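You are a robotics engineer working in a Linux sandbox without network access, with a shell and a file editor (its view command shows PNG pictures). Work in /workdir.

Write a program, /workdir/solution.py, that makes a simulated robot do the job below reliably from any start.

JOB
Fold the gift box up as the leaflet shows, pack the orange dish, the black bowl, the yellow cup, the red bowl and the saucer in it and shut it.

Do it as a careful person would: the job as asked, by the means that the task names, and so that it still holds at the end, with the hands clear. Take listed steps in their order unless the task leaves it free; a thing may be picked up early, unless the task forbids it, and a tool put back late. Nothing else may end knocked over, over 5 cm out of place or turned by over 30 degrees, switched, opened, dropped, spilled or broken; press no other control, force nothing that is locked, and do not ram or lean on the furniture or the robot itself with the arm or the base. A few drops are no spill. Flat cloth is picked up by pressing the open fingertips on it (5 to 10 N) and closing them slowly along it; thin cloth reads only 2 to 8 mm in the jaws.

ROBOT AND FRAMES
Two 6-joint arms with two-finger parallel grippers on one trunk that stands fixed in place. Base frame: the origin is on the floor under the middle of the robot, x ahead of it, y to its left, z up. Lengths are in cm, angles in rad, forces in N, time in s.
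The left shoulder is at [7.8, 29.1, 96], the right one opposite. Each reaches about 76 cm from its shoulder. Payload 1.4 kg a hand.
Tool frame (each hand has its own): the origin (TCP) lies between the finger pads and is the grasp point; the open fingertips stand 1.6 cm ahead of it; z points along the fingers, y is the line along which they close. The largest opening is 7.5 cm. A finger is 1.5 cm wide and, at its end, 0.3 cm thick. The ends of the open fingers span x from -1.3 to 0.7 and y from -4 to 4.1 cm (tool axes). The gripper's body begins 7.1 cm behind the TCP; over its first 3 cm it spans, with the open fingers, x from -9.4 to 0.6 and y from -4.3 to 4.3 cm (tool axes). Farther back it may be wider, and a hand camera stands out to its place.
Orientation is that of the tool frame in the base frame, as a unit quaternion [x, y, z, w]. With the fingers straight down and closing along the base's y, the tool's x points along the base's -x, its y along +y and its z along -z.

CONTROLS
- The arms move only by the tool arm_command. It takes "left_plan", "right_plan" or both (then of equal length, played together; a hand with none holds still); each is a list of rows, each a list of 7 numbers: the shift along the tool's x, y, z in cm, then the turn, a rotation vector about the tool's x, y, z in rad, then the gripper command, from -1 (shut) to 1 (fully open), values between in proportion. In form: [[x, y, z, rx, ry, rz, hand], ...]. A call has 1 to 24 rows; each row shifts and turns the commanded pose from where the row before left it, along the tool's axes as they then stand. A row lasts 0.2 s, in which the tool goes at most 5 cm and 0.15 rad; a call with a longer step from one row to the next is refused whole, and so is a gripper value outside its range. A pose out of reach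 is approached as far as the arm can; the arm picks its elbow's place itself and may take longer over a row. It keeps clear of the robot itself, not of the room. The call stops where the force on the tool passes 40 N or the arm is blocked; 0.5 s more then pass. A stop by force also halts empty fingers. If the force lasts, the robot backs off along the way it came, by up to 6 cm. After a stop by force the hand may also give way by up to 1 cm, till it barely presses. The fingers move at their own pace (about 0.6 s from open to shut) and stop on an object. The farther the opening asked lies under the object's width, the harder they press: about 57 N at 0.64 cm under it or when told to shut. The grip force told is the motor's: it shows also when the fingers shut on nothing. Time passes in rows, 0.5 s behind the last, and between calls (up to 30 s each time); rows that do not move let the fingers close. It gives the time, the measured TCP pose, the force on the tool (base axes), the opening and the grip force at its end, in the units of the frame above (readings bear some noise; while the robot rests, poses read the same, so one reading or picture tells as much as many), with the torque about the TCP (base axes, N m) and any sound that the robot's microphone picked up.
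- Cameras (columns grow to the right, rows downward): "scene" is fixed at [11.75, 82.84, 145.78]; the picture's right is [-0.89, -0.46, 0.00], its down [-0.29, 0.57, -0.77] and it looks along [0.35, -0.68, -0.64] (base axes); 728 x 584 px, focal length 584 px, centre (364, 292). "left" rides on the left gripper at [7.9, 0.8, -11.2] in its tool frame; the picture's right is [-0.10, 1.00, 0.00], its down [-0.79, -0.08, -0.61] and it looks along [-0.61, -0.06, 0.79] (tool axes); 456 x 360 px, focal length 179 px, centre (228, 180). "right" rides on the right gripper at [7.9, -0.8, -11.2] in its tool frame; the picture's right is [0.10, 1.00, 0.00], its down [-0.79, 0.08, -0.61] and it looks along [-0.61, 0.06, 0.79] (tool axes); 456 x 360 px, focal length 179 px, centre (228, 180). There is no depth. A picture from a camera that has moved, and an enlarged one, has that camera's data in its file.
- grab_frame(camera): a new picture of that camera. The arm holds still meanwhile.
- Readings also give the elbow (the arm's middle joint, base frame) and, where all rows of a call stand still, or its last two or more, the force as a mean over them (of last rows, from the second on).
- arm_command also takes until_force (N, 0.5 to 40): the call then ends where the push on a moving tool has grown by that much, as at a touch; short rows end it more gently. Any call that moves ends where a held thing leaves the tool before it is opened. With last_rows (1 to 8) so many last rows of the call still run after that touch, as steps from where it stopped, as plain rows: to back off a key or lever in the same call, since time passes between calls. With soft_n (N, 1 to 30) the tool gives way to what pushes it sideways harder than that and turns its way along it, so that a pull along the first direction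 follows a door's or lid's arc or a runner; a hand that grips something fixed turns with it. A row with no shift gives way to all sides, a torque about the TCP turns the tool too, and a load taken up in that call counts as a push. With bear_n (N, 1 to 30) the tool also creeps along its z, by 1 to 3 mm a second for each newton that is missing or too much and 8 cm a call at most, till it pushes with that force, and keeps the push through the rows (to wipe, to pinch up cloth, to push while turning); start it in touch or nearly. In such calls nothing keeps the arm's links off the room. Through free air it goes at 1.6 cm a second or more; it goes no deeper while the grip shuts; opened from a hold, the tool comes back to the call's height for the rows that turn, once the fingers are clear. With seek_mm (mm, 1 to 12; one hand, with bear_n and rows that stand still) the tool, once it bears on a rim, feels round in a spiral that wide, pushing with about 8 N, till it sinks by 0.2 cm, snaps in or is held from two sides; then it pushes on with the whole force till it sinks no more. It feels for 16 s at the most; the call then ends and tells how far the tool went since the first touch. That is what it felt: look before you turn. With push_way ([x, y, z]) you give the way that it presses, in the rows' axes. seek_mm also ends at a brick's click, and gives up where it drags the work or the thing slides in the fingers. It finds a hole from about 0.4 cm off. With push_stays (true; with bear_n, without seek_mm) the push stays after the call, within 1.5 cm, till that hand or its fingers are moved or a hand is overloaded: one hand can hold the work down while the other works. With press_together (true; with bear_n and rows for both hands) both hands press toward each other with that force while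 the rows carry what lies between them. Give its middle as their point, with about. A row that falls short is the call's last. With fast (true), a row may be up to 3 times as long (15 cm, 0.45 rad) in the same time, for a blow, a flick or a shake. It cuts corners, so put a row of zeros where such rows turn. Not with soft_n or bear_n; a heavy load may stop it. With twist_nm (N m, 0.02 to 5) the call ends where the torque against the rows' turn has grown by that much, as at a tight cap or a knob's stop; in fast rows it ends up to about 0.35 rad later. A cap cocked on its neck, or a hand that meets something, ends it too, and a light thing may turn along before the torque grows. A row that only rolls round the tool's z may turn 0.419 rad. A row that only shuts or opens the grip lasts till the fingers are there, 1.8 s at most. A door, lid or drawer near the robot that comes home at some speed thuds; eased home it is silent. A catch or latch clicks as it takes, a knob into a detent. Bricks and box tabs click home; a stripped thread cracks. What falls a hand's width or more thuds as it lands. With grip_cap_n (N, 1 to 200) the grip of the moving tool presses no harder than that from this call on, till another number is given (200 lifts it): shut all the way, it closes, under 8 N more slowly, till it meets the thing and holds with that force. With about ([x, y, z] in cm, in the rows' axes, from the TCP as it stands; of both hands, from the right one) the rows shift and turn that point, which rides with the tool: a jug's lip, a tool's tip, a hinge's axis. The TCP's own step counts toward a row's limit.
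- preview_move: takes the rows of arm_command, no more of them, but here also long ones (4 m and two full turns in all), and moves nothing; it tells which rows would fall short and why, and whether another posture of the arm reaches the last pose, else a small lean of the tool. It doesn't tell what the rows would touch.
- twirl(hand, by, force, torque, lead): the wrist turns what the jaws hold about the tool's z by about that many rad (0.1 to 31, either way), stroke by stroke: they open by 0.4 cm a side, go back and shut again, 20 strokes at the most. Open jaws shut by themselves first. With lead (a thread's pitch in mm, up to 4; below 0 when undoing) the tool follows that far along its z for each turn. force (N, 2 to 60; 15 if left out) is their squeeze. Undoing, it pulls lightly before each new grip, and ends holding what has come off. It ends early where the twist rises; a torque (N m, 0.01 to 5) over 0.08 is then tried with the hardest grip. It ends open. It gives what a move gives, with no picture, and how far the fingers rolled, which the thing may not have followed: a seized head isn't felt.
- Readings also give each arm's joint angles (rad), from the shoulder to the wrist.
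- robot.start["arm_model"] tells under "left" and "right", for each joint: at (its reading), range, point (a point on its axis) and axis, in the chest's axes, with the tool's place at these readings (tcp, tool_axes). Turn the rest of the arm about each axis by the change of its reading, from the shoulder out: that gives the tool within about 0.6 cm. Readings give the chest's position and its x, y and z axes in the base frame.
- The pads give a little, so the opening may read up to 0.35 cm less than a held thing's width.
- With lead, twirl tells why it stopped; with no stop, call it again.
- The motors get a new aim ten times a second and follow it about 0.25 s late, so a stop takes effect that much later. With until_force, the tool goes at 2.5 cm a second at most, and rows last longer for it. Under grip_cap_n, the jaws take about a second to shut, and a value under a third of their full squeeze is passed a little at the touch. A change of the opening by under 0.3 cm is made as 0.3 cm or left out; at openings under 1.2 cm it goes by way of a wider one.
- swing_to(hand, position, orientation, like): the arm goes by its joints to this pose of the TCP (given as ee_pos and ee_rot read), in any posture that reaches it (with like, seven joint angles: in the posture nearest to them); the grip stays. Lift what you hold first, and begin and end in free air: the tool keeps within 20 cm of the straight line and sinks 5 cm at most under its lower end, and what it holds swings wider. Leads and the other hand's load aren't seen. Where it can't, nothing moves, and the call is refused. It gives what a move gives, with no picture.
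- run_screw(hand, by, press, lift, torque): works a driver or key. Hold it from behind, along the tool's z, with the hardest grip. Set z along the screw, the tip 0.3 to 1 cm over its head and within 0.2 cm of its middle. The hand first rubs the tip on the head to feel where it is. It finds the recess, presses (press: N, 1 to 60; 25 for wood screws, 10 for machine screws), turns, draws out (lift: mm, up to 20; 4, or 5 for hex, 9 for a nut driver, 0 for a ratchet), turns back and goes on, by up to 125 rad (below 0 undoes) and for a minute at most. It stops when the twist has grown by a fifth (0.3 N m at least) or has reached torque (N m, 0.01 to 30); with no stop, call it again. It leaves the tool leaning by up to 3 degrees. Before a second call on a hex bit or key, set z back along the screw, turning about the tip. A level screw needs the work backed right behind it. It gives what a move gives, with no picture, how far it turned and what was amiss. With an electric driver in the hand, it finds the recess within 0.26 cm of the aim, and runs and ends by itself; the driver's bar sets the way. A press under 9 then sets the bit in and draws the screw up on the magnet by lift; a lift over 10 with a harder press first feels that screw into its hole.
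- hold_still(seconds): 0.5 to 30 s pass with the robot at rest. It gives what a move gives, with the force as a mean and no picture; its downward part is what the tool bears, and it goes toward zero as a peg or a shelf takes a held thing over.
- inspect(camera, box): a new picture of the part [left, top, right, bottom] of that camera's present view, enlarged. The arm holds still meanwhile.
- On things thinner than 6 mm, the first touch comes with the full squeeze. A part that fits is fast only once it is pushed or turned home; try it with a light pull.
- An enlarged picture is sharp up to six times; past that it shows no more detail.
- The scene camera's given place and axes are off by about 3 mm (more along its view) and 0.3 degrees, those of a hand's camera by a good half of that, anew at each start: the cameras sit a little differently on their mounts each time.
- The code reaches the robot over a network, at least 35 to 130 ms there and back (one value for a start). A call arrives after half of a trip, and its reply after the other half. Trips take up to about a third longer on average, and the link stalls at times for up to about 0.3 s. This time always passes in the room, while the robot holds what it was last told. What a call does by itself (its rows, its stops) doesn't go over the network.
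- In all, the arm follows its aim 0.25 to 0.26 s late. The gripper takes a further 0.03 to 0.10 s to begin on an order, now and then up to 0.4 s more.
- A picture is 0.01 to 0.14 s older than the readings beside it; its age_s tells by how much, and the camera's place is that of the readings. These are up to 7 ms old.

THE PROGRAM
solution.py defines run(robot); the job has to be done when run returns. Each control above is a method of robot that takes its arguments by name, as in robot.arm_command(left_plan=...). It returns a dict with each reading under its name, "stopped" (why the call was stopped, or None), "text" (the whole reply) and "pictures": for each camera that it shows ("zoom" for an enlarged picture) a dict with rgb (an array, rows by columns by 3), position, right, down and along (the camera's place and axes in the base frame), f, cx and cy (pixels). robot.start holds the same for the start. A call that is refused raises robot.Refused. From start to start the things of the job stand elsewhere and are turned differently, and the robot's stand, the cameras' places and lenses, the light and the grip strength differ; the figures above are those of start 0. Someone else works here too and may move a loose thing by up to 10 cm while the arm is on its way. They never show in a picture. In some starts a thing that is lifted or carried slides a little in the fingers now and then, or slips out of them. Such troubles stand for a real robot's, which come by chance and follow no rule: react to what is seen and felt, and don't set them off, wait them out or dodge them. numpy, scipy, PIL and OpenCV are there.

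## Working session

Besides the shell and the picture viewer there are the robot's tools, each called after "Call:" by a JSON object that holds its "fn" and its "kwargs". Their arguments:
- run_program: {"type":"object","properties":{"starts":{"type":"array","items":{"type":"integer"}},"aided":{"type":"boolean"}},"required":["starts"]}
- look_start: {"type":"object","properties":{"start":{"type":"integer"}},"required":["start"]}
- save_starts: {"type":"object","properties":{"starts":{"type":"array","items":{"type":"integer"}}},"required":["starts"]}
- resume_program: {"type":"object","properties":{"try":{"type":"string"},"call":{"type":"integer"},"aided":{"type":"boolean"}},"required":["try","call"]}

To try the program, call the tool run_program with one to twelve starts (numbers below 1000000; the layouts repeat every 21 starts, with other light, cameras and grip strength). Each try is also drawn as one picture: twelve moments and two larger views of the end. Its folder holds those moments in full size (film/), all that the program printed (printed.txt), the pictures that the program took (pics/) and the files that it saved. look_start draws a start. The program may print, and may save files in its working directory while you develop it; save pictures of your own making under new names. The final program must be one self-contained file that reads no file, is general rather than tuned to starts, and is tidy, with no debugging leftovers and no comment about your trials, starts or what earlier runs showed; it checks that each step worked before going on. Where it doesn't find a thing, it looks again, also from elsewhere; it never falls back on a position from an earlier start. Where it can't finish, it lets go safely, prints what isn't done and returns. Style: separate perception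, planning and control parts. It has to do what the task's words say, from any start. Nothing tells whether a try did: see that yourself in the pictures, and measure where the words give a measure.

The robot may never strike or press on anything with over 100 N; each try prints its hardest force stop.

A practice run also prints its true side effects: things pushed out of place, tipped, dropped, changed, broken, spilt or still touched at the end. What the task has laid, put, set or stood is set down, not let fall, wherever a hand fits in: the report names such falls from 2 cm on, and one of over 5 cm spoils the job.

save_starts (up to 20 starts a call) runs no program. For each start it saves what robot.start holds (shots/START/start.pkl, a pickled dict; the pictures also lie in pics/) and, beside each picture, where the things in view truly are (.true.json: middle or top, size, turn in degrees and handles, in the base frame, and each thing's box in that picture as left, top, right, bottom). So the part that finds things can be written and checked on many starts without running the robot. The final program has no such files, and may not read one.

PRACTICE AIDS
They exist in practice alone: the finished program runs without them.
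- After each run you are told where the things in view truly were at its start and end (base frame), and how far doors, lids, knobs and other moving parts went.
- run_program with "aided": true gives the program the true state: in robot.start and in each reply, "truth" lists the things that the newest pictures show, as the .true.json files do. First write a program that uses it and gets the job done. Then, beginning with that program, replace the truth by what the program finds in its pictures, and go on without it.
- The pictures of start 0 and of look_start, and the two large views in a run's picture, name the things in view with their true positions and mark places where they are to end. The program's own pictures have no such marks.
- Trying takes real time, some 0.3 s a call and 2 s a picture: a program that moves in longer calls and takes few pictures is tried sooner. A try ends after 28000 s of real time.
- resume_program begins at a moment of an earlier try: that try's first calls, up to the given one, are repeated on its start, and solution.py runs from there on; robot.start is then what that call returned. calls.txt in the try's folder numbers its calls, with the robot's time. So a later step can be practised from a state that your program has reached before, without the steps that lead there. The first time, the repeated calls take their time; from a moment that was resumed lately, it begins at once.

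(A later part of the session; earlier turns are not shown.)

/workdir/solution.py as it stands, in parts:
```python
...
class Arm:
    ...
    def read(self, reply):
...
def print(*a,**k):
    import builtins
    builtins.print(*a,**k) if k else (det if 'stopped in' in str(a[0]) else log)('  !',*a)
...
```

```bash
cd /workdir && wc -c src/*.py && head -c 29000 src/f_job.py
```

```text
  1885 src/a_head.py
 17729 src/b_models.py
 28506 src/c_see.py
  8507 src/c_see2.py
 39340 src/d_plan.py
 21247 src/d_plan2.py
 10789 src/e_control.py
 38508 src/f_job.py
166511 total


# ======================================================================================
# Control: moving about and looking
# ======================================================================================

class Motion:
    """Moves that all tasks are made of."""

    def __init__(self, robot):
        self.rig, self.room = Rig(robot), Room()
        self.planner, self.arms, self.belief = Planner(self.room), self.rig.arms, self.rig.belief

    @property
    def box(self):
        return self.belief.box

    def balls(self, hand):
        return arm_balls(hand, self.arms[hand].posture(), self.arms[hand].opening)

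    def clearance(self, hand, opening, held=None):
        shapes = [self.box] + [box for box, _ in self.belief.open_guesses()]
        return self.planner.clearance(hand, opening, shapes, self.balls(OTHER[hand]), held)

    def travel(self, hand, goal, held=None):
        """Takes a hand through free air to a goal; the jaws stay as they are if they hold a dish."""
        route = self.planner.route(hand, self.arms[hand].posture(), nearest_posture(hand, goal.tcp, goal.rot),
                                   self.clearance(hand, goal.opening, held))
        self.rig.move({hand: [step.but(opening=None if held else goal.opening) for step in route]},
                      16 if held else 22, free=True)

    def rest(self, hand):
        goal = Goal(vec(27, 44 * HANDS[hand], TABLE + 24), DOWN, TIP, FULL_OPENING)
        if np.linalg.norm(self.arms[hand].point() - goal.point) > 5:
            self.travel(hand, goal)

    def lift(self, hand, height, opening=0.0):
        """Takes the load off a hand, opens it slowly and raises it."""
        arm = self.arms[hand]
        goal = unloaded(arm.goal).but(point=arm.point(arm.goal.at))
        path = [goal] + [goal.but(opening=part * opening) for part in (0.5, 0.7, 0.85, 1, 1) if opening]
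        self.insist(hand, path + [path[-1].but(height * UP)], 10, free=True)

    def insist(self, hand, path, speed, against=None, **options):
        """Follows a path under load, while a hand that holds the box takes up half of the sideways push.

        Jaws that close round a turning panel may be taken for a lost grip; the other hand, which
        that stop unloads, then presses anew, and the path goes on.
        """
        arm, pressing = self.arms[hand], self.arms[OTHER[hand]].goal
        for stops in itertools.count():
            goals = {hand: path}
            if against:
                goals[OTHER[hand]] = [against.but(force=against.force - goal.force * vec(0.5, 0.5, 0)) for goal in path]
            try:
                if stops and pressing.force.any():
                    self.rig.move({OTHER[hand]: [pressing]}, 5)
                return self.rig.move(goals, speed, **options)
            except Setback as setback:
                if "left the tool" not in str(setback) or stops == 4:
                    raise
            misses = [np.linalg.norm(arm.point(goal.at) - goal.point) for goal in path]
            path = path[min(int(np.argmin(misses)) + 1, len(path) - 1):]

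    def pursue(self, hand, path, ways, offset=NO_FORCE, against=None):
        """Follows a path at an offset, which grows, though never upward, till the tool is at the end along some base axes.

        Returns the offset.
        """
        arm, end = self.arms[hand], path[-1]
        for _ in range(3):
            self.insist(hand, [goal.but(offset) for goal in path], 5, against, dwell=1, grip_cap_n=200)
            before, path = offset, [end]
            offset = np.clip(offset + (end.point - arm.point(end.at)) * ways, -3.5, (3.5, 3.5, 0))
            if np.linalg.norm(offset - before) < 0.5:
                break
        return offset

    def land(self, hand, goal):
        """Brings a hand down on a spot, anew if friction in its joints has put it aside, and then loads it."""
        arm, offset = self.arms[hand], np.zeros(3)
        for _ in range(3):
            self.rig.settle(hand, unloaded(goal).but(offset + UP), 0.2, 8)
            self.insist(hand, [unloaded(goal).but(offset), goal.but(offset, force=0.2 * goal.force, moment=0.2 * goal.moment)],
                        4, dwell=1)
            miss = (arm.point(goal.at) - goal.point) * vec(1, 1, 0)
            if np.linalg.norm(miss) < 0.35:
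                break
            offset -= 0.8 * miss
        self.insist(hand, [goal.but(offset)], 4, dwell=1)

    def clench(self, hand, goal):
        """Shuts the jaws with their full squeeze; they may stall where they were in touch before."""
        arm = self.arms[hand]
        for _ in range(3):
            self.insist(hand, [goal.but(opening=0.0)], 4, dwell=4, grip_cap_n=200)
            if arm.squeeze > 35:
                break
            self.insist(hand, [goal.but(opening=arm.opening + 1.4)], 4, dwell=3)

    def wait(self, seconds):
        self.rig.call("hold_still", seconds=seconds)

    def let_go_of_all(self):
        """Frees both hands from whatever they touch, the less loaded one first."""
        for arm in sorted(self.arms.values(), key=lambda arm: arm.goal.force[2], reverse=True):
            for back, up in ((4, 4), (0, 6), (2, 0)):
                here = Goal(arm.point(), arm.pose()[1])
                if here.point[2] > TABLE + 22:
                    break
                try:
                    openings = np.minimum(arm.opening + vec(0.2, 0.5, 0.8, 1.2, 1.6), FULL_OPENING)
                    path = [here] + [here.but(opening=opening) for opening in openings] + [here.backed(back)]
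                    self.insist(arm.hand, path + [path[-1].but(up * UP)], 6, free=True)
                    break
                except Setback as setback:
                    print(f"backing off: {setback}")


class Looking(Motion):
    """Keeps the beliefs about the box, the room and the dishes up to date."""

    SIGHTS = [(48, -38), (48, 38), (30, -25), (30, 25), (64, -25), (64, 25), (35, -52), (35, 52), (45, -5), (45, 5)]

    def picture(self, camera):
        return self.rig.scene_close_up(self.box.point((0, 6, 0)), 30) if camera == "scene" else self.rig.view(camera)

    def look(self, hand):
        """Takes pictures, with the hand's own camera first, until one shows the box and nothing unexpected.

        Returns those taken, if any showed the box.
        """
        views, seen = [], False
        for camera in (hand, "scene", OTHER[hand]):
            views.append(self.picture(camera))
            rumours = len(self.belief.rumours)
            seen |= self.belief.update(views[-1])
            if seen and len(self.belief.rumours) == rumours:
                break
        if seen:
            return views
        for view in views:
            if self.belief.find_again(view):
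                self.belief.update(self.picture(hand))
                return views
        return None

    def go_to_see(self, hand, target, bearing=0.0):
        """Takes a hand to where its camera sees a point; returns whether there is such a place."""
        self.rest(OTHER[hand])
        goal = self.planner.lookout(hand, target, bearing, self.clearance(hand, FULL_OPENING))
        if goal:
            self.travel(hand, goal)
        return goal is not None

    def review(self, hand, names, guesses=()):
        """Looks, from elsewhere if need be, until the box's place and some of its creases are known.

        Of guesses at a chain of creases, the front wall or the lid tells which is right.
        """
        def known():
            return seen and not set(names) & (set(self.belief.unsure()) | self.belief.unseen)

        if guesses:
            names = {"front wall", "lid"} & set(guesses[0][1])
        self.belief.changed(names, guesses)
        seen = self.look(hand)
        if seen and not known():
            self.belief.update(self.picture("scene"))
        for hand, bearing in itertools.product((hand, OTHER[hand]), (0, 45 * DEG, -45 * DEG)):
            if known():
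                break
            target = np.mean([self.box.hinge(name)[0] for name in names] + [self.box.point((0, 0, 0))], 0)
            if self.go_to_see(hand, target, bearing):
                seen = self.look(hand) or seen
        self.belief.guesses = []
        if not seen:
            raise Setback("the box isn't as expected")

    def survey(self):
        """Finds the box, the table and the leaflet, from the first pictures and, where they don't do, from others."""
        views = [self.rig.view(camera, self.rig.robot.start["pictures"][camera]) for camera in ("scene", *HANDS)]
        views = self.belief.take_in(views, False)
        for hand, aside in itertools.product(HANDS, (8, -8, 0)):
            if len(views) >= 2:
                break
            arm = self.arms[hand]
            self.rig.move({hand: [Goal(vec(28, (22 + aside) * HANDS[hand], TABLE + 27), DOWN, TIP, arm.grip)]}, 15, free=True)
            views += self.belief.take_in([self.rig.view("scene"), self.rig.view(hand)], bool(views))
        self.room.survey(views, self.box)
        if self.room.outline is None:
            raise Failed("the box isn't to be seen")
        self.room.note(self.room.sightings(views, DISHES), 0.62)

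    def lost_dishes(self):
        return [name for name in DISHES if name not in self.room.dishes and name not in self.belief.contents]

    def seek_dishes(self):
        """Looks in the box and all over the table for the dishes whose places aren't known, less choosy as it goes."""
        sights, best = [self.box.place[:2]] * self.belief.locked + self.SIGHTS, {}
        for count, (bearing, (x, y)) in enumerate(itertools.product((0, 45 * DEG, -45 * DEG), sights)):
            hand = "left" if y > 0 else "right"
            if self.lost_dishes() and self.go_to_see(hand, vec(x, y, TABLE), bearing):
                views = [self.rig.view(hand), self.rig.view("scene")]
                self.belief.update(views[0])
                best = {name: max(sighting, best.get(name, sighting))
                        for name, sighting in self.room.sightings(views, self.lost_dishes()).items()}
                self.room.note(best, max(0.3, 0.75 - 0.04 * count))
        for name in self.lost_dishes():
            raise Failed(f"the {name} isn't to be seen")

    def confirm(self, hand, planned, names=(), held=False):
        """Looks once more before the hand sets to work: things may have been moved while it was on its way."""
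        dishes, views = dict(self.room.dishes), self.look(hand)
        if not views:
            if held:
                return
            raise Setback("the box isn't as expected")
        if (np.linalg.norm((self.box.place - planned.place) * vec(1, 1, 12)) > 2.5
                or any(abs(self.box.fold(name) - planned.fold(name)) > 12 * DEG for name in names)):
            raise Changed("the box isn't as planned")
        near = [name for name in dishes if np.linalg.norm(dishes[name] - self.box.point((0, 6, 0))) < 35]
        self.room.note(self.room.sightings(views[:1], near), 0.68)
        for name in near:
            if np.linalg.norm(self.room.dishes[name] - dishes[name]) > 4:
                raise Changed(f"the {name} isn't where it was")
        if not held and sum(self.box.angles[name] for name in LID) < SQUARE:
            self.check_contents(views[0])

    def check_contents(self, view):
        """Notes where the packed dishes are, as they may have pushed each other aside."""
        before, contents = self.box, self.belief.contents
        kinds = colour_kinds(view) if contents else None
        for name in contents:
            score, centre = self.room.sighting(view, kinds, DISHES[name], before.point(CARD * UP), (9, 9))
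            spot = vec(*before.local(vec(*centre))[:2], CARD)
            if score > 0.2 and np.abs(spot).max() < 7.5:
                contents[name] = spot
        for name in self.box.in_lids_way():
            if name not in before.in_lids_way() or np.linalg.norm(contents[name] - before.contents[name]) > 1:
                raise Changed(f"the {name} has got into the lid's way")


# ======================================================================================
# Control: folding
# ======================================================================================

class Folding(Looking):
    """One method for each kind of task on the box."""

    def get_ready(self, task, height):
        """Brings the hands into place for a task; returns the working hand and its style."""
        planned, hand, style = self.box, task.way.hand, task.way.style
        if task.holder:
            holder, above = OTHER[hand], task.holding.ready(task.holding.goals(planned, task.holder.style)[0], 5)
            if not balls_gap(arm_balls(holder, nearest_posture(holder, above.tcp, above.rot)), self.balls(hand)) > 7:
                self.rest(hand)
            self.travel(holder, above)
            self.confirm(holder, planned)
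            self.hold(task.holding, task.holder)
        else:
            self.rest(OTHER[hand])
        self.travel(hand, task.ready(task.goals(self.box, style)[0], height))
        self.confirm(hand, planned, {task.name} & set(PANELS), bool(task.holder))
        return hand, style

    def hold(self, holding, way):
        goal = holding.goals(self.box, way.style)[0]
        self.rig.settle(way.hand, holding.ready(goal, holding.hover), 0.4)
        self.insist(way.hand, [unloaded(goal)] * 3 + [goal], 5, grip_cap_n=200)
        if isinstance(holding, Steady) and self.arms[way.hand].opening < 0.4:
            raise Setback("the jaws have missed the front wall")

    def expect(self, name, angle, spread, slide):
        """A panel has been let go at about an angle, and the box may have slid."""
        self.belief.expect(name, angle, spread)
        self.belief.loosen_place(slide)

    def drag(self, task):
        hand, _ = self.get_ready(task, 5)
        self.hold(task, task.way)
        holds = {way.hand: (holding, way.style) for holding, way in ((task, task.way), (task.holding, task.holder)) if way}
        boxes = [self.box.placed(*place) for place in path_between(self.box.place, task.path[-1])]
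        paths = {}
        for each, (holding, style) in holds.items():
            goals = [holding.goals(box, style)[0] for box in boxes]
            pull = TABLE_FRICTION * holding.press * unit((goals[-1].point - self.arms[each].point()) * vec(1, 1, 0))
            paths[each] = [goal.but(force=goal.force + pull) for goal in goals]
        try:
            self.rig.move(paths, 7, dwell=1)
            misses = {each: (path[-1].point - self.arms[each].point()) * vec(1, 1, 0) for each, path in paths.items()}
            self.rig.move({each: [paths[each][-1].but(miss)] for each, miss in misses.items()}, 7, dwell=1)
        finally:
            self.belief.slid(min(boxes, key=lambda box: np.linalg.norm(
                task.goals(box, task.way.style)[0].point - self.arms[hand].point())).place)
        for each, (holding, _) in holds.items():
            self.lift(each, 8, holding.opening)
        self.review(hand, [])

    def prise(self, task):
        hand, style = self.get_ready(task, 4)
        arm, crease = self.arms[hand], task.section(self.box, style)
        self.land(hand, task.landing(crease, task.GAP))
        taken, squeezing = task.landing(crease, 0.0), crease.length - 1.2
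        self.insist(hand, [taken.but(opening=squeezing)], 4, dwell=6, grip_cap_n=task.squeeze)
        foot = max(0.0, task.FOOT + arm.opening + 0.15 - taken.opening)
        first = crease.pinch(crease.rest, foot, task.press, task.thrust)
        error = (arm.point(first.at) - first.point) * vec(1, 1, 0)

        def rolled(begin, end, step):
            return [crease.pinch(angle, foot, task.press, task.thrust).but(error, opening=squeezing)
                    for angle in (begin, *steps(begin, end, step))]

        angle, peak = crease.rest, crease.rest + crease.roll
        while arm.squeeze > 1.5 and angle < peak:
            begin, angle = angle, min(angle + task.ROLL / 2 + DEG, peak)
            self.insist(hand, rolled(begin, angle, 1.5 * DEG), 4)
        if arm.squeeze > 1.5:
            self.wait(4)
        crease.rest = rest = max(crease.rest, kept_angle(angle))
        path = rolled(angle, rest + 5 * DEG, 4 * DEG)
        path += [path[-1].but(opening=min(arm.opening + gap, FULL_OPENING), force=-8 * UP) for gap in (0.0, 0.4, 0.8, 1.4)]
        self.insist(hand, path + [unloaded(path[-1]), unloaded(path[-1]).but(4 * UP)], 6)
        self.expect(task.name, 0.8 * rest, 10 * DEG, 0.4)
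        self.review(hand, [task.name])

    def bend(self, task):
        hand, style = self.get_ready(task, 4.5)
        crease = task.section(self.box, style)
        bite = task.bite(crease)
        self.rig.settle(hand, crease.fork(crease.rest, bite, 0, 0.7, 0.7), speed=8)
        self.insist(hand, [crease.fork(crease.rest, bite, task.PRESS)], 4, dwell=2, grip_cap_n=200)
        self.insist(hand, [crease.fork(angle, bite, task.PRESS) for angle in steps(crease.rest, task.peak, 5 * DEG)], 5)
        self.wait(5)
        crease.rest = rest = max(crease.rest, kept_angle(task.peak))
        path = [crease.fork(angle, bite, 4) for angle in steps(task.peak, rest, 6 * DEG)]
        path += [crease.fork(rest, bite, 0, gap / 2, gap) for gap in steps(0, 1.6, 0.25)]
        self.insist(hand, path + [path[-1].but((bite + 3) * UP)], 7)
        self.expect(task.name, rest, 10 * DEG, 1.0)
        self.review(hand, [task.name])

    def flatten(self, task):
        hand, style = self.get_ready(task, 5)
        crease = task.section(self.box, style)
        foot = task.foot(crease)
        landing = task.goal(crease, foot, crease.rest, 0.6)
        self.rig.settle(hand, unloaded(landing).but(UP), 0.2, 8)
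        self.insist(hand, [unloaded(landing), landing], 4, dwell=1)
        self.insist(hand, task.stroke(crease, foot), 1.5, grip_cap_n=200, dwell=1)
        self.wait(6)
        crease.rest = max(crease.rest, task.kept)
        path = task.stroke(crease, foot)[::-1] + [task.goal(crease, foot, crease.rest, 1.0)]
        self.insist(hand, path + [unloaded(path[-1]), unloaded(path[-1]).backed(5).but(UP)], 6)
        self.expect(task.name, crease.rest, 8 * DEG, 1.2)
        for child in NAMES:
            if PANELS[child].parent == task.name:
                self.belief.loosen(child, 3 * DEG)
        self.review(hand, [task.name])

    def swing(self, task):
        hand, style = self.get_ready(task, 5)
        box, crease = self.box, task.section(self.box, style)
        self.rig.settle(hand, task.astride(crease, 3.2), 0.3, 8)
        taken, rest = crease.rest + task.AHEAD, max(crease.rest, task.kept)
        path = [task.astride(crease, 1.4), task.turning(box, style, taken).but(opening=0.6)]
        path += [task.turning(box, style, angle) for angle in (taken, *steps(taken, task.peak, 7 * DEG))]
        self.pursue(hand, path, vec(1, 1, 0))
        self.wait(4)
        box = box.folded(task.name, rest)
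        path = [task.turning(box, style, angle) for angle in steps(task.peak, rest, 7 * DEG)]
        path += [unloaded(path[-1]).but(opening=opening) for opening in steps(0.3, 2.7, 0.6)]
        self.insist(hand, path + [path[-1].but(6 * UP)], 8)
        self.lift(OTHER[hand], 6)
        self.expect(task.name, rest, 10 * DEG, 0.3)
        self.belief.loosen(PANELS[task.name].parent, 2 * DEG)
        self.review(hand, [task.name])

    def review_result(self, hand, task, spread=0):
        """Tells which shape a task has left a chain of creases in; with a spread, it may be as it was."""
        self.belief.loosen_place(0.4)
        self.review(hand, task.chain[:1], task.guesses(self.box, spread))

    def raise_front(self, task):
        hand, style = self.get_ready(task, 4)
        holder, box = self.arms[OTHER[hand]].goal, self.box
        self.rig.settle(hand, unloaded(task.goals(box, style)[0]), 0.4, 8)
        first, *_, last = task.angles(box)
        path = [task.goal(box, style, angle) for angle in (first, *steps(first, last, 4 * DEG))]
        self.insist(hand, path, 6, holder, grip_cap_n=200)
        self.wait(4)
        path = [unloaded(task.goal(box, style, angle)) for angle in steps(last, 70 * DEG, 6 * DEG)]
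        self.insist(hand, path + [path[-1].backed(6)], 8, holder)
        self.lift(OTHER[hand], 8)
        self.review_result(hand, task, 6)

    def break_top(self, task):
        hand, style = self.get_ready(task, 9)
        arm, holder, box = self.arms[hand], self.arms[OTHER[hand]].goal, self.box
        astride, (tilt, front), moment = task.astride(box, style, 2.4), task.stages(box)[0], task.MOMENT
        self.rig.move({hand: [task.ready(astride, 8), task.ready(astride, 4)]}, 8, free=True)
        self.rig.settle(hand, astride.backed(1.5), 0.15, 8)
        self.insist(hand, [astride], 4, dwell=1)
        self.clench(hand, task.goal(box, style, tilt, front, 0.0))
        if arm.opening < 0.1:
            raise Setback("the jaws have missed the inner wall")
        front, at_peak = task.front_at(box, arm.point(arm.goal.at)), 0
        for _ in range(12):
            tilt = min(tilt + 15 * DEG * (front < 45 * DEG), task.TILT)
            aim = max(task.FRONT, front - 15 * DEG)
            self.insist(hand, [task.goal(box, style, tilt, aim, moment)], 5, holder, dwell=1)
            front = task.front_at(box, arm.point(arm.goal.at))
            moment = float(np.clip(moment + 0.8 * (front - aim) / DEG, 15, 90))
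            at_peak += tilt == task.TILT
            if at_peak == 3 or front > SQUARE:
                break
        self.wait(5)
        path = [task.astride(task.outcome(box), style, opening) for opening in steps(-0.5, 2.6, 0.5).clip(0)]
        self.insist(hand, path + [path[-1].backed(7)], 7, holder)
        self.lift(OTHER[hand], 8)
        self.review_result(hand, task)

    def tuck(self, task):
        hand, style = self.get_ready(task, 5)
        arm, holder, box = self.arms[hand], self.arms[OTHER[hand]].goal, self.box

        def stroke(begin, end):
            return [task.goal(box, style, stage) for stage in (begin, *steps(begin, end, 0.15))]

        def height_over(stage):
            goal = task.goal(box, style, stage)
            return (arm.point(goal.at) - goal.point)[2]

        self.rig.settle(hand, unloaded(task.goals(box, style)[0]), 0.4, 8)
        self.pursue(hand, stroke(0, task.MARKS[0]), vec(1, 1, 0), against=holder)
        offset, wary = NO_FORCE, self.planner.attempts[str(task)] < 3
        for begin, end in itertools.pairwise(task.MARKS):
            if wary and begin == task.PAST_EARS and height_over(begin) > 1:
                print(f"{task}: it has landed on an ear")
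                self.lift(hand, 8, FULL_OPENING)
                break
            offset = self.pursue(hand, stroke(begin, end), UP, offset, holder)
        else:
            self.insist(hand, [task.goal(box, style, end).but(offset, opening=0.0)], 5, holder, dwell=4)
            self.pinch_walls(task, box, holder)
        self.lift(OTHER[hand], 8)
        self.review_result(hand, task)

    def pinch_again(self, task):
        hand, style = self.get_ready(task, 6)
        self.rig.settle(hand, task.goals(self.box, style)[0], 0.3, 8)
        self.pinch_walls(task, self.box)
        self.review_result(hand, task)

    def pinch_walls(self, task, box, holder=None):
        """Pinches both walls hard at the floor, then lightly higher up, where the jaws draw the tabs down into their slots."""
        hand, style, arm = task.way.hand, task.way.style, self.arms[task.way.hand]
        path = [task.pinch(box, style, *stage) for stage in ((3.0, 1.9, 3), (2.0, 2.15, 4), (1.0, 2.4, 4))]
        self.insist(hand, path, 4, holder, dwell=2, grip_cap_n=200)
        short = np.clip((arm.point(path[-1].at) - path[-1].point)[2], 0.0, 1.0)
        self.insist(hand, [path[-1].but(-1.5 * short * UP)], 4, holder, dwell=2)
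        path = [task.pinch(box, style, 1.0 - short, width, 0) for width in (2.0, 1.5, 1.0) for _ in range(3)]
        self.insist(hand, path, 4, holder)
        self.clench(hand, path[-1])
        high = task.pinch(box, style, 2.8, 1.0, 0)
        for squeeze in (8, 12, 18, None):
            here = unloaded(arm.goal).but(point=arm.point(arm.goal.at))
            path = [here] + [here.but(opening=opening) for opening in steps(0.6, 2.2, 0.4)]
            self.insist(hand, path + [high.but(opening=2.2)], 5, holder, dwell=1, grip_cap_n=200)
            if self.belief.locked or not squeeze:
                break
            low = task.pinch(box, style, 0.9, 1.0, squeeze + 2).but(opening=0.0)
            self.insist(hand, [high.but(opening=0.0)], 4, holder, dwell=8, grip_cap_n=squeeze)
            self.insist(hand, [high.but(opening=0.0, force=low.force / 2), low], 3, holder, dwell=3)
        self.insist(hand, [high.but(6 * UP, opening=2.6)], 7, holder)

    def seat(self, task):
        hand, style = self.get_ready(task, 4)
        goal = task.goals(self.box, style)[0]
        self.rig.settle(hand, unloaded(goal).but(UP), 0.2)
        self.insist(hand, [goal.but(force=-press * UP) for press in (4, 8, 12, 16, 20, 25) for _ in range(3)], 4)
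        self.lift(hand, 6)
        if self.belief.locked:
            self.belief.expect_angles(task.outcome(self.box), dict.fromkeys(FRONT[1:], 0.5 * DEG))
        self.review_result(hand, task)

    def lift_lid(self, task):
        hand, style = self.get_ready(task, 6)
        box, first = self.box, self.box.fold("back wall")
        astride = task.goal(box, style, first, 2.4)
        self.rig.move({hand: [astride.backed(4.5)]}, 8, free=True)
        self.rig.settle(hand, astride, 0.3, 8)
        self.insist(hand, [astride.but(opening=1.0), astride.but(opening=0.0)], 5, dwell=4, grip_cap_n=16)
        self.insist(hand, [task.goal(box, style, angle) for angle in steps(first, task.peak, 4 * DEG)], 7)
        self.wait(4)
        rest = 13 * DEG
        box = box.folded("back wall", rest)
        path = [unloaded(task.goal(box, style, angle)) for angle in steps(task.peak, rest, 5 * DEG)]
        path += [task.goal(box, style, rest, opening) for opening in (0.6, 1.2, 2.4)]
        self.insist(hand, path + [path[-1].backed(6)], 8)
        self.lift(OTHER[hand], 8, task.holding.opening)
        self.belief.loosen("flap", 5 * DEG)
        self.review_result(hand, task)

    def sweep(self, task, box, first, last, speed=8):
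        self.insist(task.way.hand, [task.goal(box, task.way.style, angle) for angle in steps(first, last, 3 * DEG)], speed)

    def push_lid(self, task):
        hand, style = self.get_ready(task, 5)
        box = self.box
        self.rig.settle(hand, unloaded(task.goals(box, style)[0]), 0.4, 8)
        self.sweep(task, box, task.rest(box), task.peak)
        self.wait(4)
        path = [unloaded(task.goal(box, style, angle)) for angle in steps(task.peak, 44 * DEG, 4 * DEG)]
        self.insist(hand, path + [path[-1].backed(6)], 8)
        self.lift(OTHER[hand], 8, task.holding.opening)
        self.review_result(hand, task, 6)

    def shut(self, task):
        hand, style = self.get_ready(task, 5)
        box, other, horn = self.box, OTHER[hand], task.holding

        def lean(first, last, slack, press):
            return [horn.leaning(box, task.holder.style, angle, slack, press) for angle in steps(first, last, 6 * DEG)]

        def bear(angle, press):
            """Returns whether the lid has come down to the angle."""
            goal = task.goal(box, style, angle)
            self.insist(hand, [goal.but(force=-press * UP)], 4, dwell=2)
            return self.arms[hand].point()[2] < goal.point[2] + 0.1

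        self.rig.settle(hand, unloaded(task.goals(box, style)[0]), 0.4, 8)
        self.sweep(task, box, task.rest(box), task.UPRIGHT)
        loose = [horn.leaning(box, task.holder.style, angle, horn.snug(horn.WIDE) + 0.35 - horn.snug(angle))
                 for angle in (0, 0, 0, *steps(0, horn.WIDE, 6 * DEG))]
        self.insist(other, loose + lean(horn.WIDE, horn.WIDE, 0, 3), 5)
        self.sweep(task, box, task.UPRIGHT, task.LANDED, 6)
        bear(task.LANDED, 2)
        self.insist(other, lean(horn.WIDE, horn.STEEP, 0.1, 2), 3, dwell=1)
        for angle in steps(task.LANDED, task.GUIDED, 4.5 * DEG):
            bear(angle, 3)
        guided = any(bear(task.GUIDED, press) for press in (4, 6, 8, 10, 12))
        if not guided:
            self.lift(hand, 15)
        path = lean(horn.STEEP, 45 * DEG, 0.4, 0)
        self.insist(other, path + [path[-1].backed(2), path[-1].backed(9)], 5)
        if guided:
            for press in (5, 9):
                bear(task.peak, press)
            self.wait(4)
            self.lift(hand, 15)
        self.wait(8)
        self.review_result(hand, task)

    def press_lid(self, task):
        hand, style = self.get_ready(task, 6)
        goal = task.goals(self.box, style)[0]
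        self.insist(hand, [unloaded(goal), goal], 4, dwell=2)
        self.wait(8)
        self.lift(hand, 15)
        self.wait(8)
        self.re
```

```bash
cd /workdir && tail -c +28900 src/f_job.py
```

```text
l], 4, dwell=2)
        self.wait(8)
        self.lift(hand, 15)
        self.wait(8)
        self.review_result(hand, task)


# ======================================================================================
# Control: the dishes
# ======================================================================================

class Packing(Looking):
    GRIP, PAD_GIVE = 20.0, 0.15

    def spot_dish(self, hand, name, around, half, least=0.2):
        """Where the hand's camera sees a dish on the level of a point near it; None if it doesn't."""
        view = self.rig.view(hand)
        score, centre = self.room.sighting(view, colour_kinds(view), DISHES[name], around, (half, half))
        return vec(*centre) if score > least + 0.02 * half else None

    def take(self, task):
        """Grips a dish, after feeling the table beside it; returns the goal at which it does."""
        name, hand, (_, heading, *grip) = task.name, task.taken.hand, task.taken.style
        arm, planned, heading = self.arms[hand], self.room.dishes[name], heading + self.box.yaw
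        taking = task.taking(self.box, planned)
        self.rest(OTHER[hand])
        self.travel(hand, taking.goal(planned, heading, *grip).backed(6))
        centre = self.spot_dish(hand, name, planned, 13)
        if centre is None:
            del self.room.dishes[name]
            raise Changed(f"the {name} isn't where it was")
        self.room.dishes[name] = centre
        if np.linalg.norm(centre - planned) > 3:
            raise Changed(f"the {name} isn't where it was")
        goal = taking.goal(centre, heading, *grip)
        self.rig.settle(hand, goal.backed(3), 0.2, 8)
        centre = self.spot_dish(hand, name, centre, 2)
        if centre is None:
            raise Setback(f"the {name} can't be seen from close by")
        goal = taking.goal(centre, heading, *grip)
        touch = goal.but((TABLE - lowest_tip(goal.tcp, goal.rot, goal.opening)) * UP, force=-4 * UP)
        self.insist(hand, [goal.backed(2), goal, touch], 4, dwell=1)
        centre[2] = lowest_tip(*arm.pose(), arm.opening)
        felt = self.spot_dish(hand, name, centre + self.PAD_GIVE * UP, 1.5, taking.IN_SIGHT)
        if felt is not None:
            centre[:2] += (felt - centre)[:2] * taking.trust(grip[0])
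        goal = taking.goal(centre, heading, *grip)
        self.insist(hand, [goal], 4, dwell=1)
        for dwell in (6, 3, 3, 3):
            self.insist(hand, [goal.but(opening=0.0)], 4, dwell=dwell, grip_cap_n=self.GRIP)
            if arm.squeeze > self.GRIP / 2:
                break
        return goal

    def holds(self, task):
        arm = self.arms[task.way.hand]
        return arm.squeeze > 3 and max(0.12, task.width - 0.9) < arm.opening < task.width + 0.5

    def set_down(self, hand, goal):
        """Lowers a held dish till it bears on what is under it, and opens the jaws slowly."""
        arm, holding = self.arms[hand], goal.but(opening=None)
        self.rig.settle(hand, holding.but(3 * UP), 0.2, 8)
        self.insist(hand, [holding.but(UP), holding, holding.but(force=-3.5 * UP)], 3, dwell=1)
        down = holding.but(point=arm.point(goal.at), force=-UP)
        path = [down.but(opening=opening) for opening in steps(arm.opening, goal.opening, 0.4) for _ in range(2)]
        self.insist(hand, path, 4, dwell=2)
        self.insist(hand, [unloaded(path[-1]).but(height * UP) for height in (0, 2.5, 7)], 5, free=True)

    def bring(self, task, taken):
        """Takes a dish from the goal at which it was gripped to the task's spot."""
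        hand, name, style = task.way.hand, task.name, task.way.style
        arm = self.arms[hand]

        def check_grip():
            if not self.holds(task):
                raise Setback(f"the {name} isn't in the hand")

        check_grip()
        self.rig.move({hand: [taken.but(7 * UP, opening=None)]}, 8, free=True)
        check_grip()
        self.travel(hand, task.goals(self.box, style)[1], name)
        check_grip()
        if isinstance(task, Pack):
            view = self.rig.view(hand)
            view.hide(arm.point(TIP - UP) + (DISHES[name].points - UP) * 1.3, 0.3)
            if not (self.belief.update(view, 0.55) or self.belief.update(self.picture("scene"))):
                raise Setback("the box isn't as expected")
        self.set_down(hand, task.goals(self.box, style)[0])

    def transfer(self, task):
        """Moves a dish, or puts it back if it can't be brought to its spot; then looks where it stands."""
        hand, name, taken = task.way.hand, task.name, self.take(task)
        try:
            self.bring(task, taken)
        except Setback:
            if self.holds(task):
                self.rig.move({hand: [unloaded(self.arms[hand].goal).but(5 * UP, opening=None)]}, 8, free=True)
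                self.travel(hand, taken.but(7 * UP), name)
                self.set_down(hand, taken)
            raise
        finally:
            del self.room.dishes[name]
        centre = self.spot_dish(hand, name, self.box.point(task.way.style[0]), 3)
        if centre is not None:
            self.room.dishes[name] = centre

    def nudge(self, task):
        hand, style = task.way.hand, task.way.style
        self.rest(OTHER[hand])
        self.travel(hand, task.goals(self.box, style)[-1])
        self.confirm(hand, self.box)
        within, drawn, _ = task.goals(self.box, style)
        self.rig.settle(hand, within.but(2 * UP), 0.2, 8)
        self.insist(hand, [within, within, drawn], 3, dwell=1)
        self.insist(hand, [drawn.but(0.5 * unit(within.point - drawn.point) + height * UP) for height in (0, 7)], 5, free=True)
        self.belief.contents[task.name] = task.spot
        self.belief.loosen_place(0.3)
        self.confirm(hand, self.box)

    def count_packed(self):
        """A dish that is seen to lie in the box is packed."""
        for name, centre in list(self.room.dishes.items()):
            spot = self.box.local(centre)
            if self.belief.locked and np.abs(spot[:2]).max() < 7.5:
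                self.belief.contents[name] = vec(*spot[:2], CARD)
                del self.room.dishes[name]


# ======================================================================================
# The job
# ======================================================================================

class Job(Folding, Packing):
    SKILLS = {Drag: Folding.drag, Slide: Folding.drag, Prise: Folding.prise, Bend: Folding.bend,
              Flatten: Folding.flatten, Swing: Folding.swing, Raise: Folding.raise_front, Break: Folding.break_top,
              Tuck: Folding.tuck, Pinch: Folding.pinch_again, Seat: Folding.seat, Lift: Folding.lift_lid,
              Push: Folding.push_lid, Shut: Folding.shut, Press: Folding.press_lid,
              Park: Packing.transfer, Draw: Packing.transfer, Pack: Packing.transfer, Nudge: Packing.nudge}
    SETBACKS = 6

    def __init__(self, robot):
        super().__init__(robot)
        self.doubts = None      # after a setback, the creases that may have changed
        self.guesses = []       # and the shapes that they may have made

    def carry_out(self, task):
        """Makes one attempt at a task."""
        if self.planner.attempts[str(task)] >= task.tries:
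            raise Failed(f"no attempt to {task} has worked")
        try:
            self.SKILLS[type(task)](self, task)
        except Changed as change:
            print(f"{task}: {change}")
            self.let_go_of_all()
        except Setback as setback:
            print(f"{task}: {setback}")
            self.doubts = [name for name in task.touched if not (self.belief.locked and name in FRONT)]
            self.guesses = task.guesses(self.box, 10)[::-1]
        finally:
            self.planner.note(task)

    def take_stock(self):
        self.let_go_of_all()
        self.belief.loosen_place(1.5)
        for name in self.doubts:
            self.belief.loosen(name, 15 * DEG)
        nearest = min(HANDS, key=lambda hand: np.linalg.norm(self.arms[hand].point() - self.box.point(UP)))
        self.review(nearest, self.doubts, self.guesses)
        self.doubts, self.guesses = None, []

    def step(self):
        """Does the next task; returns whether there was one."""
        if self.doubts is not None:
            self.take_stock()
        self.seek_dishes()
        self.count_packed()
        task = self.planner.plan(self.box)
        if task:
            self.carry_out(task)
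        else:
            for hand in HANDS:
                self.rest(hand)
        return task is not None

    def work(self):
        setbacks = 0
        while True:
            try:
                if not self.step():
                    return
                setbacks = 0
            except Setback as setback:
                print(setback)
                setbacks += 1
                self.doubts = list(self.doubts or []) if setbacks < 3 else [
                    name for name in NAMES[1:] if not (self.belief.locked and name in FRONT)]
                if setbacks == self.SETBACKS:
                    raise

    def give_up(self, reason):
        self.let_go_of_all()
        for hand in HANDS:
            with contextlib.suppress(Setback):
                self.rest(hand)
        left = dict.fromkeys(str(task) for task, _ in self.planner.remaining(self.box))
        print(f"Stopped, as {reason}. Not done: {', '.join(left) or 'clear the hands'}.")


def run(robot):
    job = Job(robot)
    try:
        job.survey()
        job.work()
        print("The box is folded, packed and shut.")
    except (Failed, Setback) as reason:
        job.give_up(reason)
```

```bash
cd /workdir && cat src/[a-y]_*.py > solution.py && python3 -m py_compile solution.py && wc solution.py && cat > tmp/unused.py <<'E'
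import ast,re,collections
src=open('/workdir/solution.py').read()
t=ast.parse(src)
words=collections.Counter(re.findall(r'[A-Za-z_][A-Za-z_0-9]*',re.sub(r'(?s)""".*?"""','',re.sub(r'#.*','',src))))
for n in ast.walk(t):
    if isinstance(n,(ast.FunctionDef,ast.ClassDef)) and words[n.name]<2: print('def',n.name,n.lineno)
    if isinstance(n,ast.Name) and isinstance(n.ctx,ast.Store) and words[n.id]<2: print('name',n.id,n.lineno)
    if isinstance(n,ast.Attribute) and isinstance(n.ctx,ast.Store) and words[n.attr]<2: print('attr',n.attr,n.lineno)
    if isinstance(n,ast.FunctionDef):
        st={x.id for x in ast.walk(n) if isinstance(x,ast.Name) and isinstance(x.ctx,ast.Store)}|{a.arg for a in n.args.args}
        ld={x.id for x in ast.walk(n) if isinstance(x,ast.Name) and isinstance(x.ctx,ast.Load)}
        u=st-ld-{'_','self'}
        if u: print('local',n.name,n.lineno,u)
stores={n.attr for n in ast.walk(t) if isinstance(n,ast.Attribute) and isinstance(n.ctx,ast.Store)}
loads={n.attr for n in ast.walk(t) if isinstance(n,ast.Attribute) and isinstance(n.ctx,ast.Load)}
print('attrs never loaded',stores-loads)
print(max(len(l) for l in src.splitlines()), sum(len(l)>120 for l in src.splitlines()))
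E
python3 tmp/unused.py; grep -n -i -E 'truth|trial|debug|open\(|start [0-9]|todo|hack|pickle|print\(' solution.py
```

```text
  3529  19554 166511 solution.py
def rx 56
def run 3522
def __str__ 1315
local support 1321 {'style'}
local blindness 1332 {'goal', 'points'}
local styles 1383 {'box'}
local styles 1441 {'box'}
local styles 1459 {'box'}
local styles 1512 {'box'}
local styles 1589 {'box'}
local support 1592 {'style'}
local styles 1764 {'box'}
local styles 1795 {'box'}
local styles 1830 {'box'}
local styles 1876 {'box'}
local styles 1948 {'box'}
local styles 1990 {'box'}
local trust 1996 {'lean'}
attrs never loaded set()
138 34
2874:                    print(f"backing off: {setback}")
3195:                print(f"{task}: it has landed on an ear")
3466:            print(f"{task}: {change}")
3469:            print(f"{task}: {setback}")
3506:                print(setback)
3519:        print(f"Stopped, as {reason}. Not done: {', '.join(left) or 'clear the hands'}.")
3527:        print("The box is folded, packed and shut.")
```

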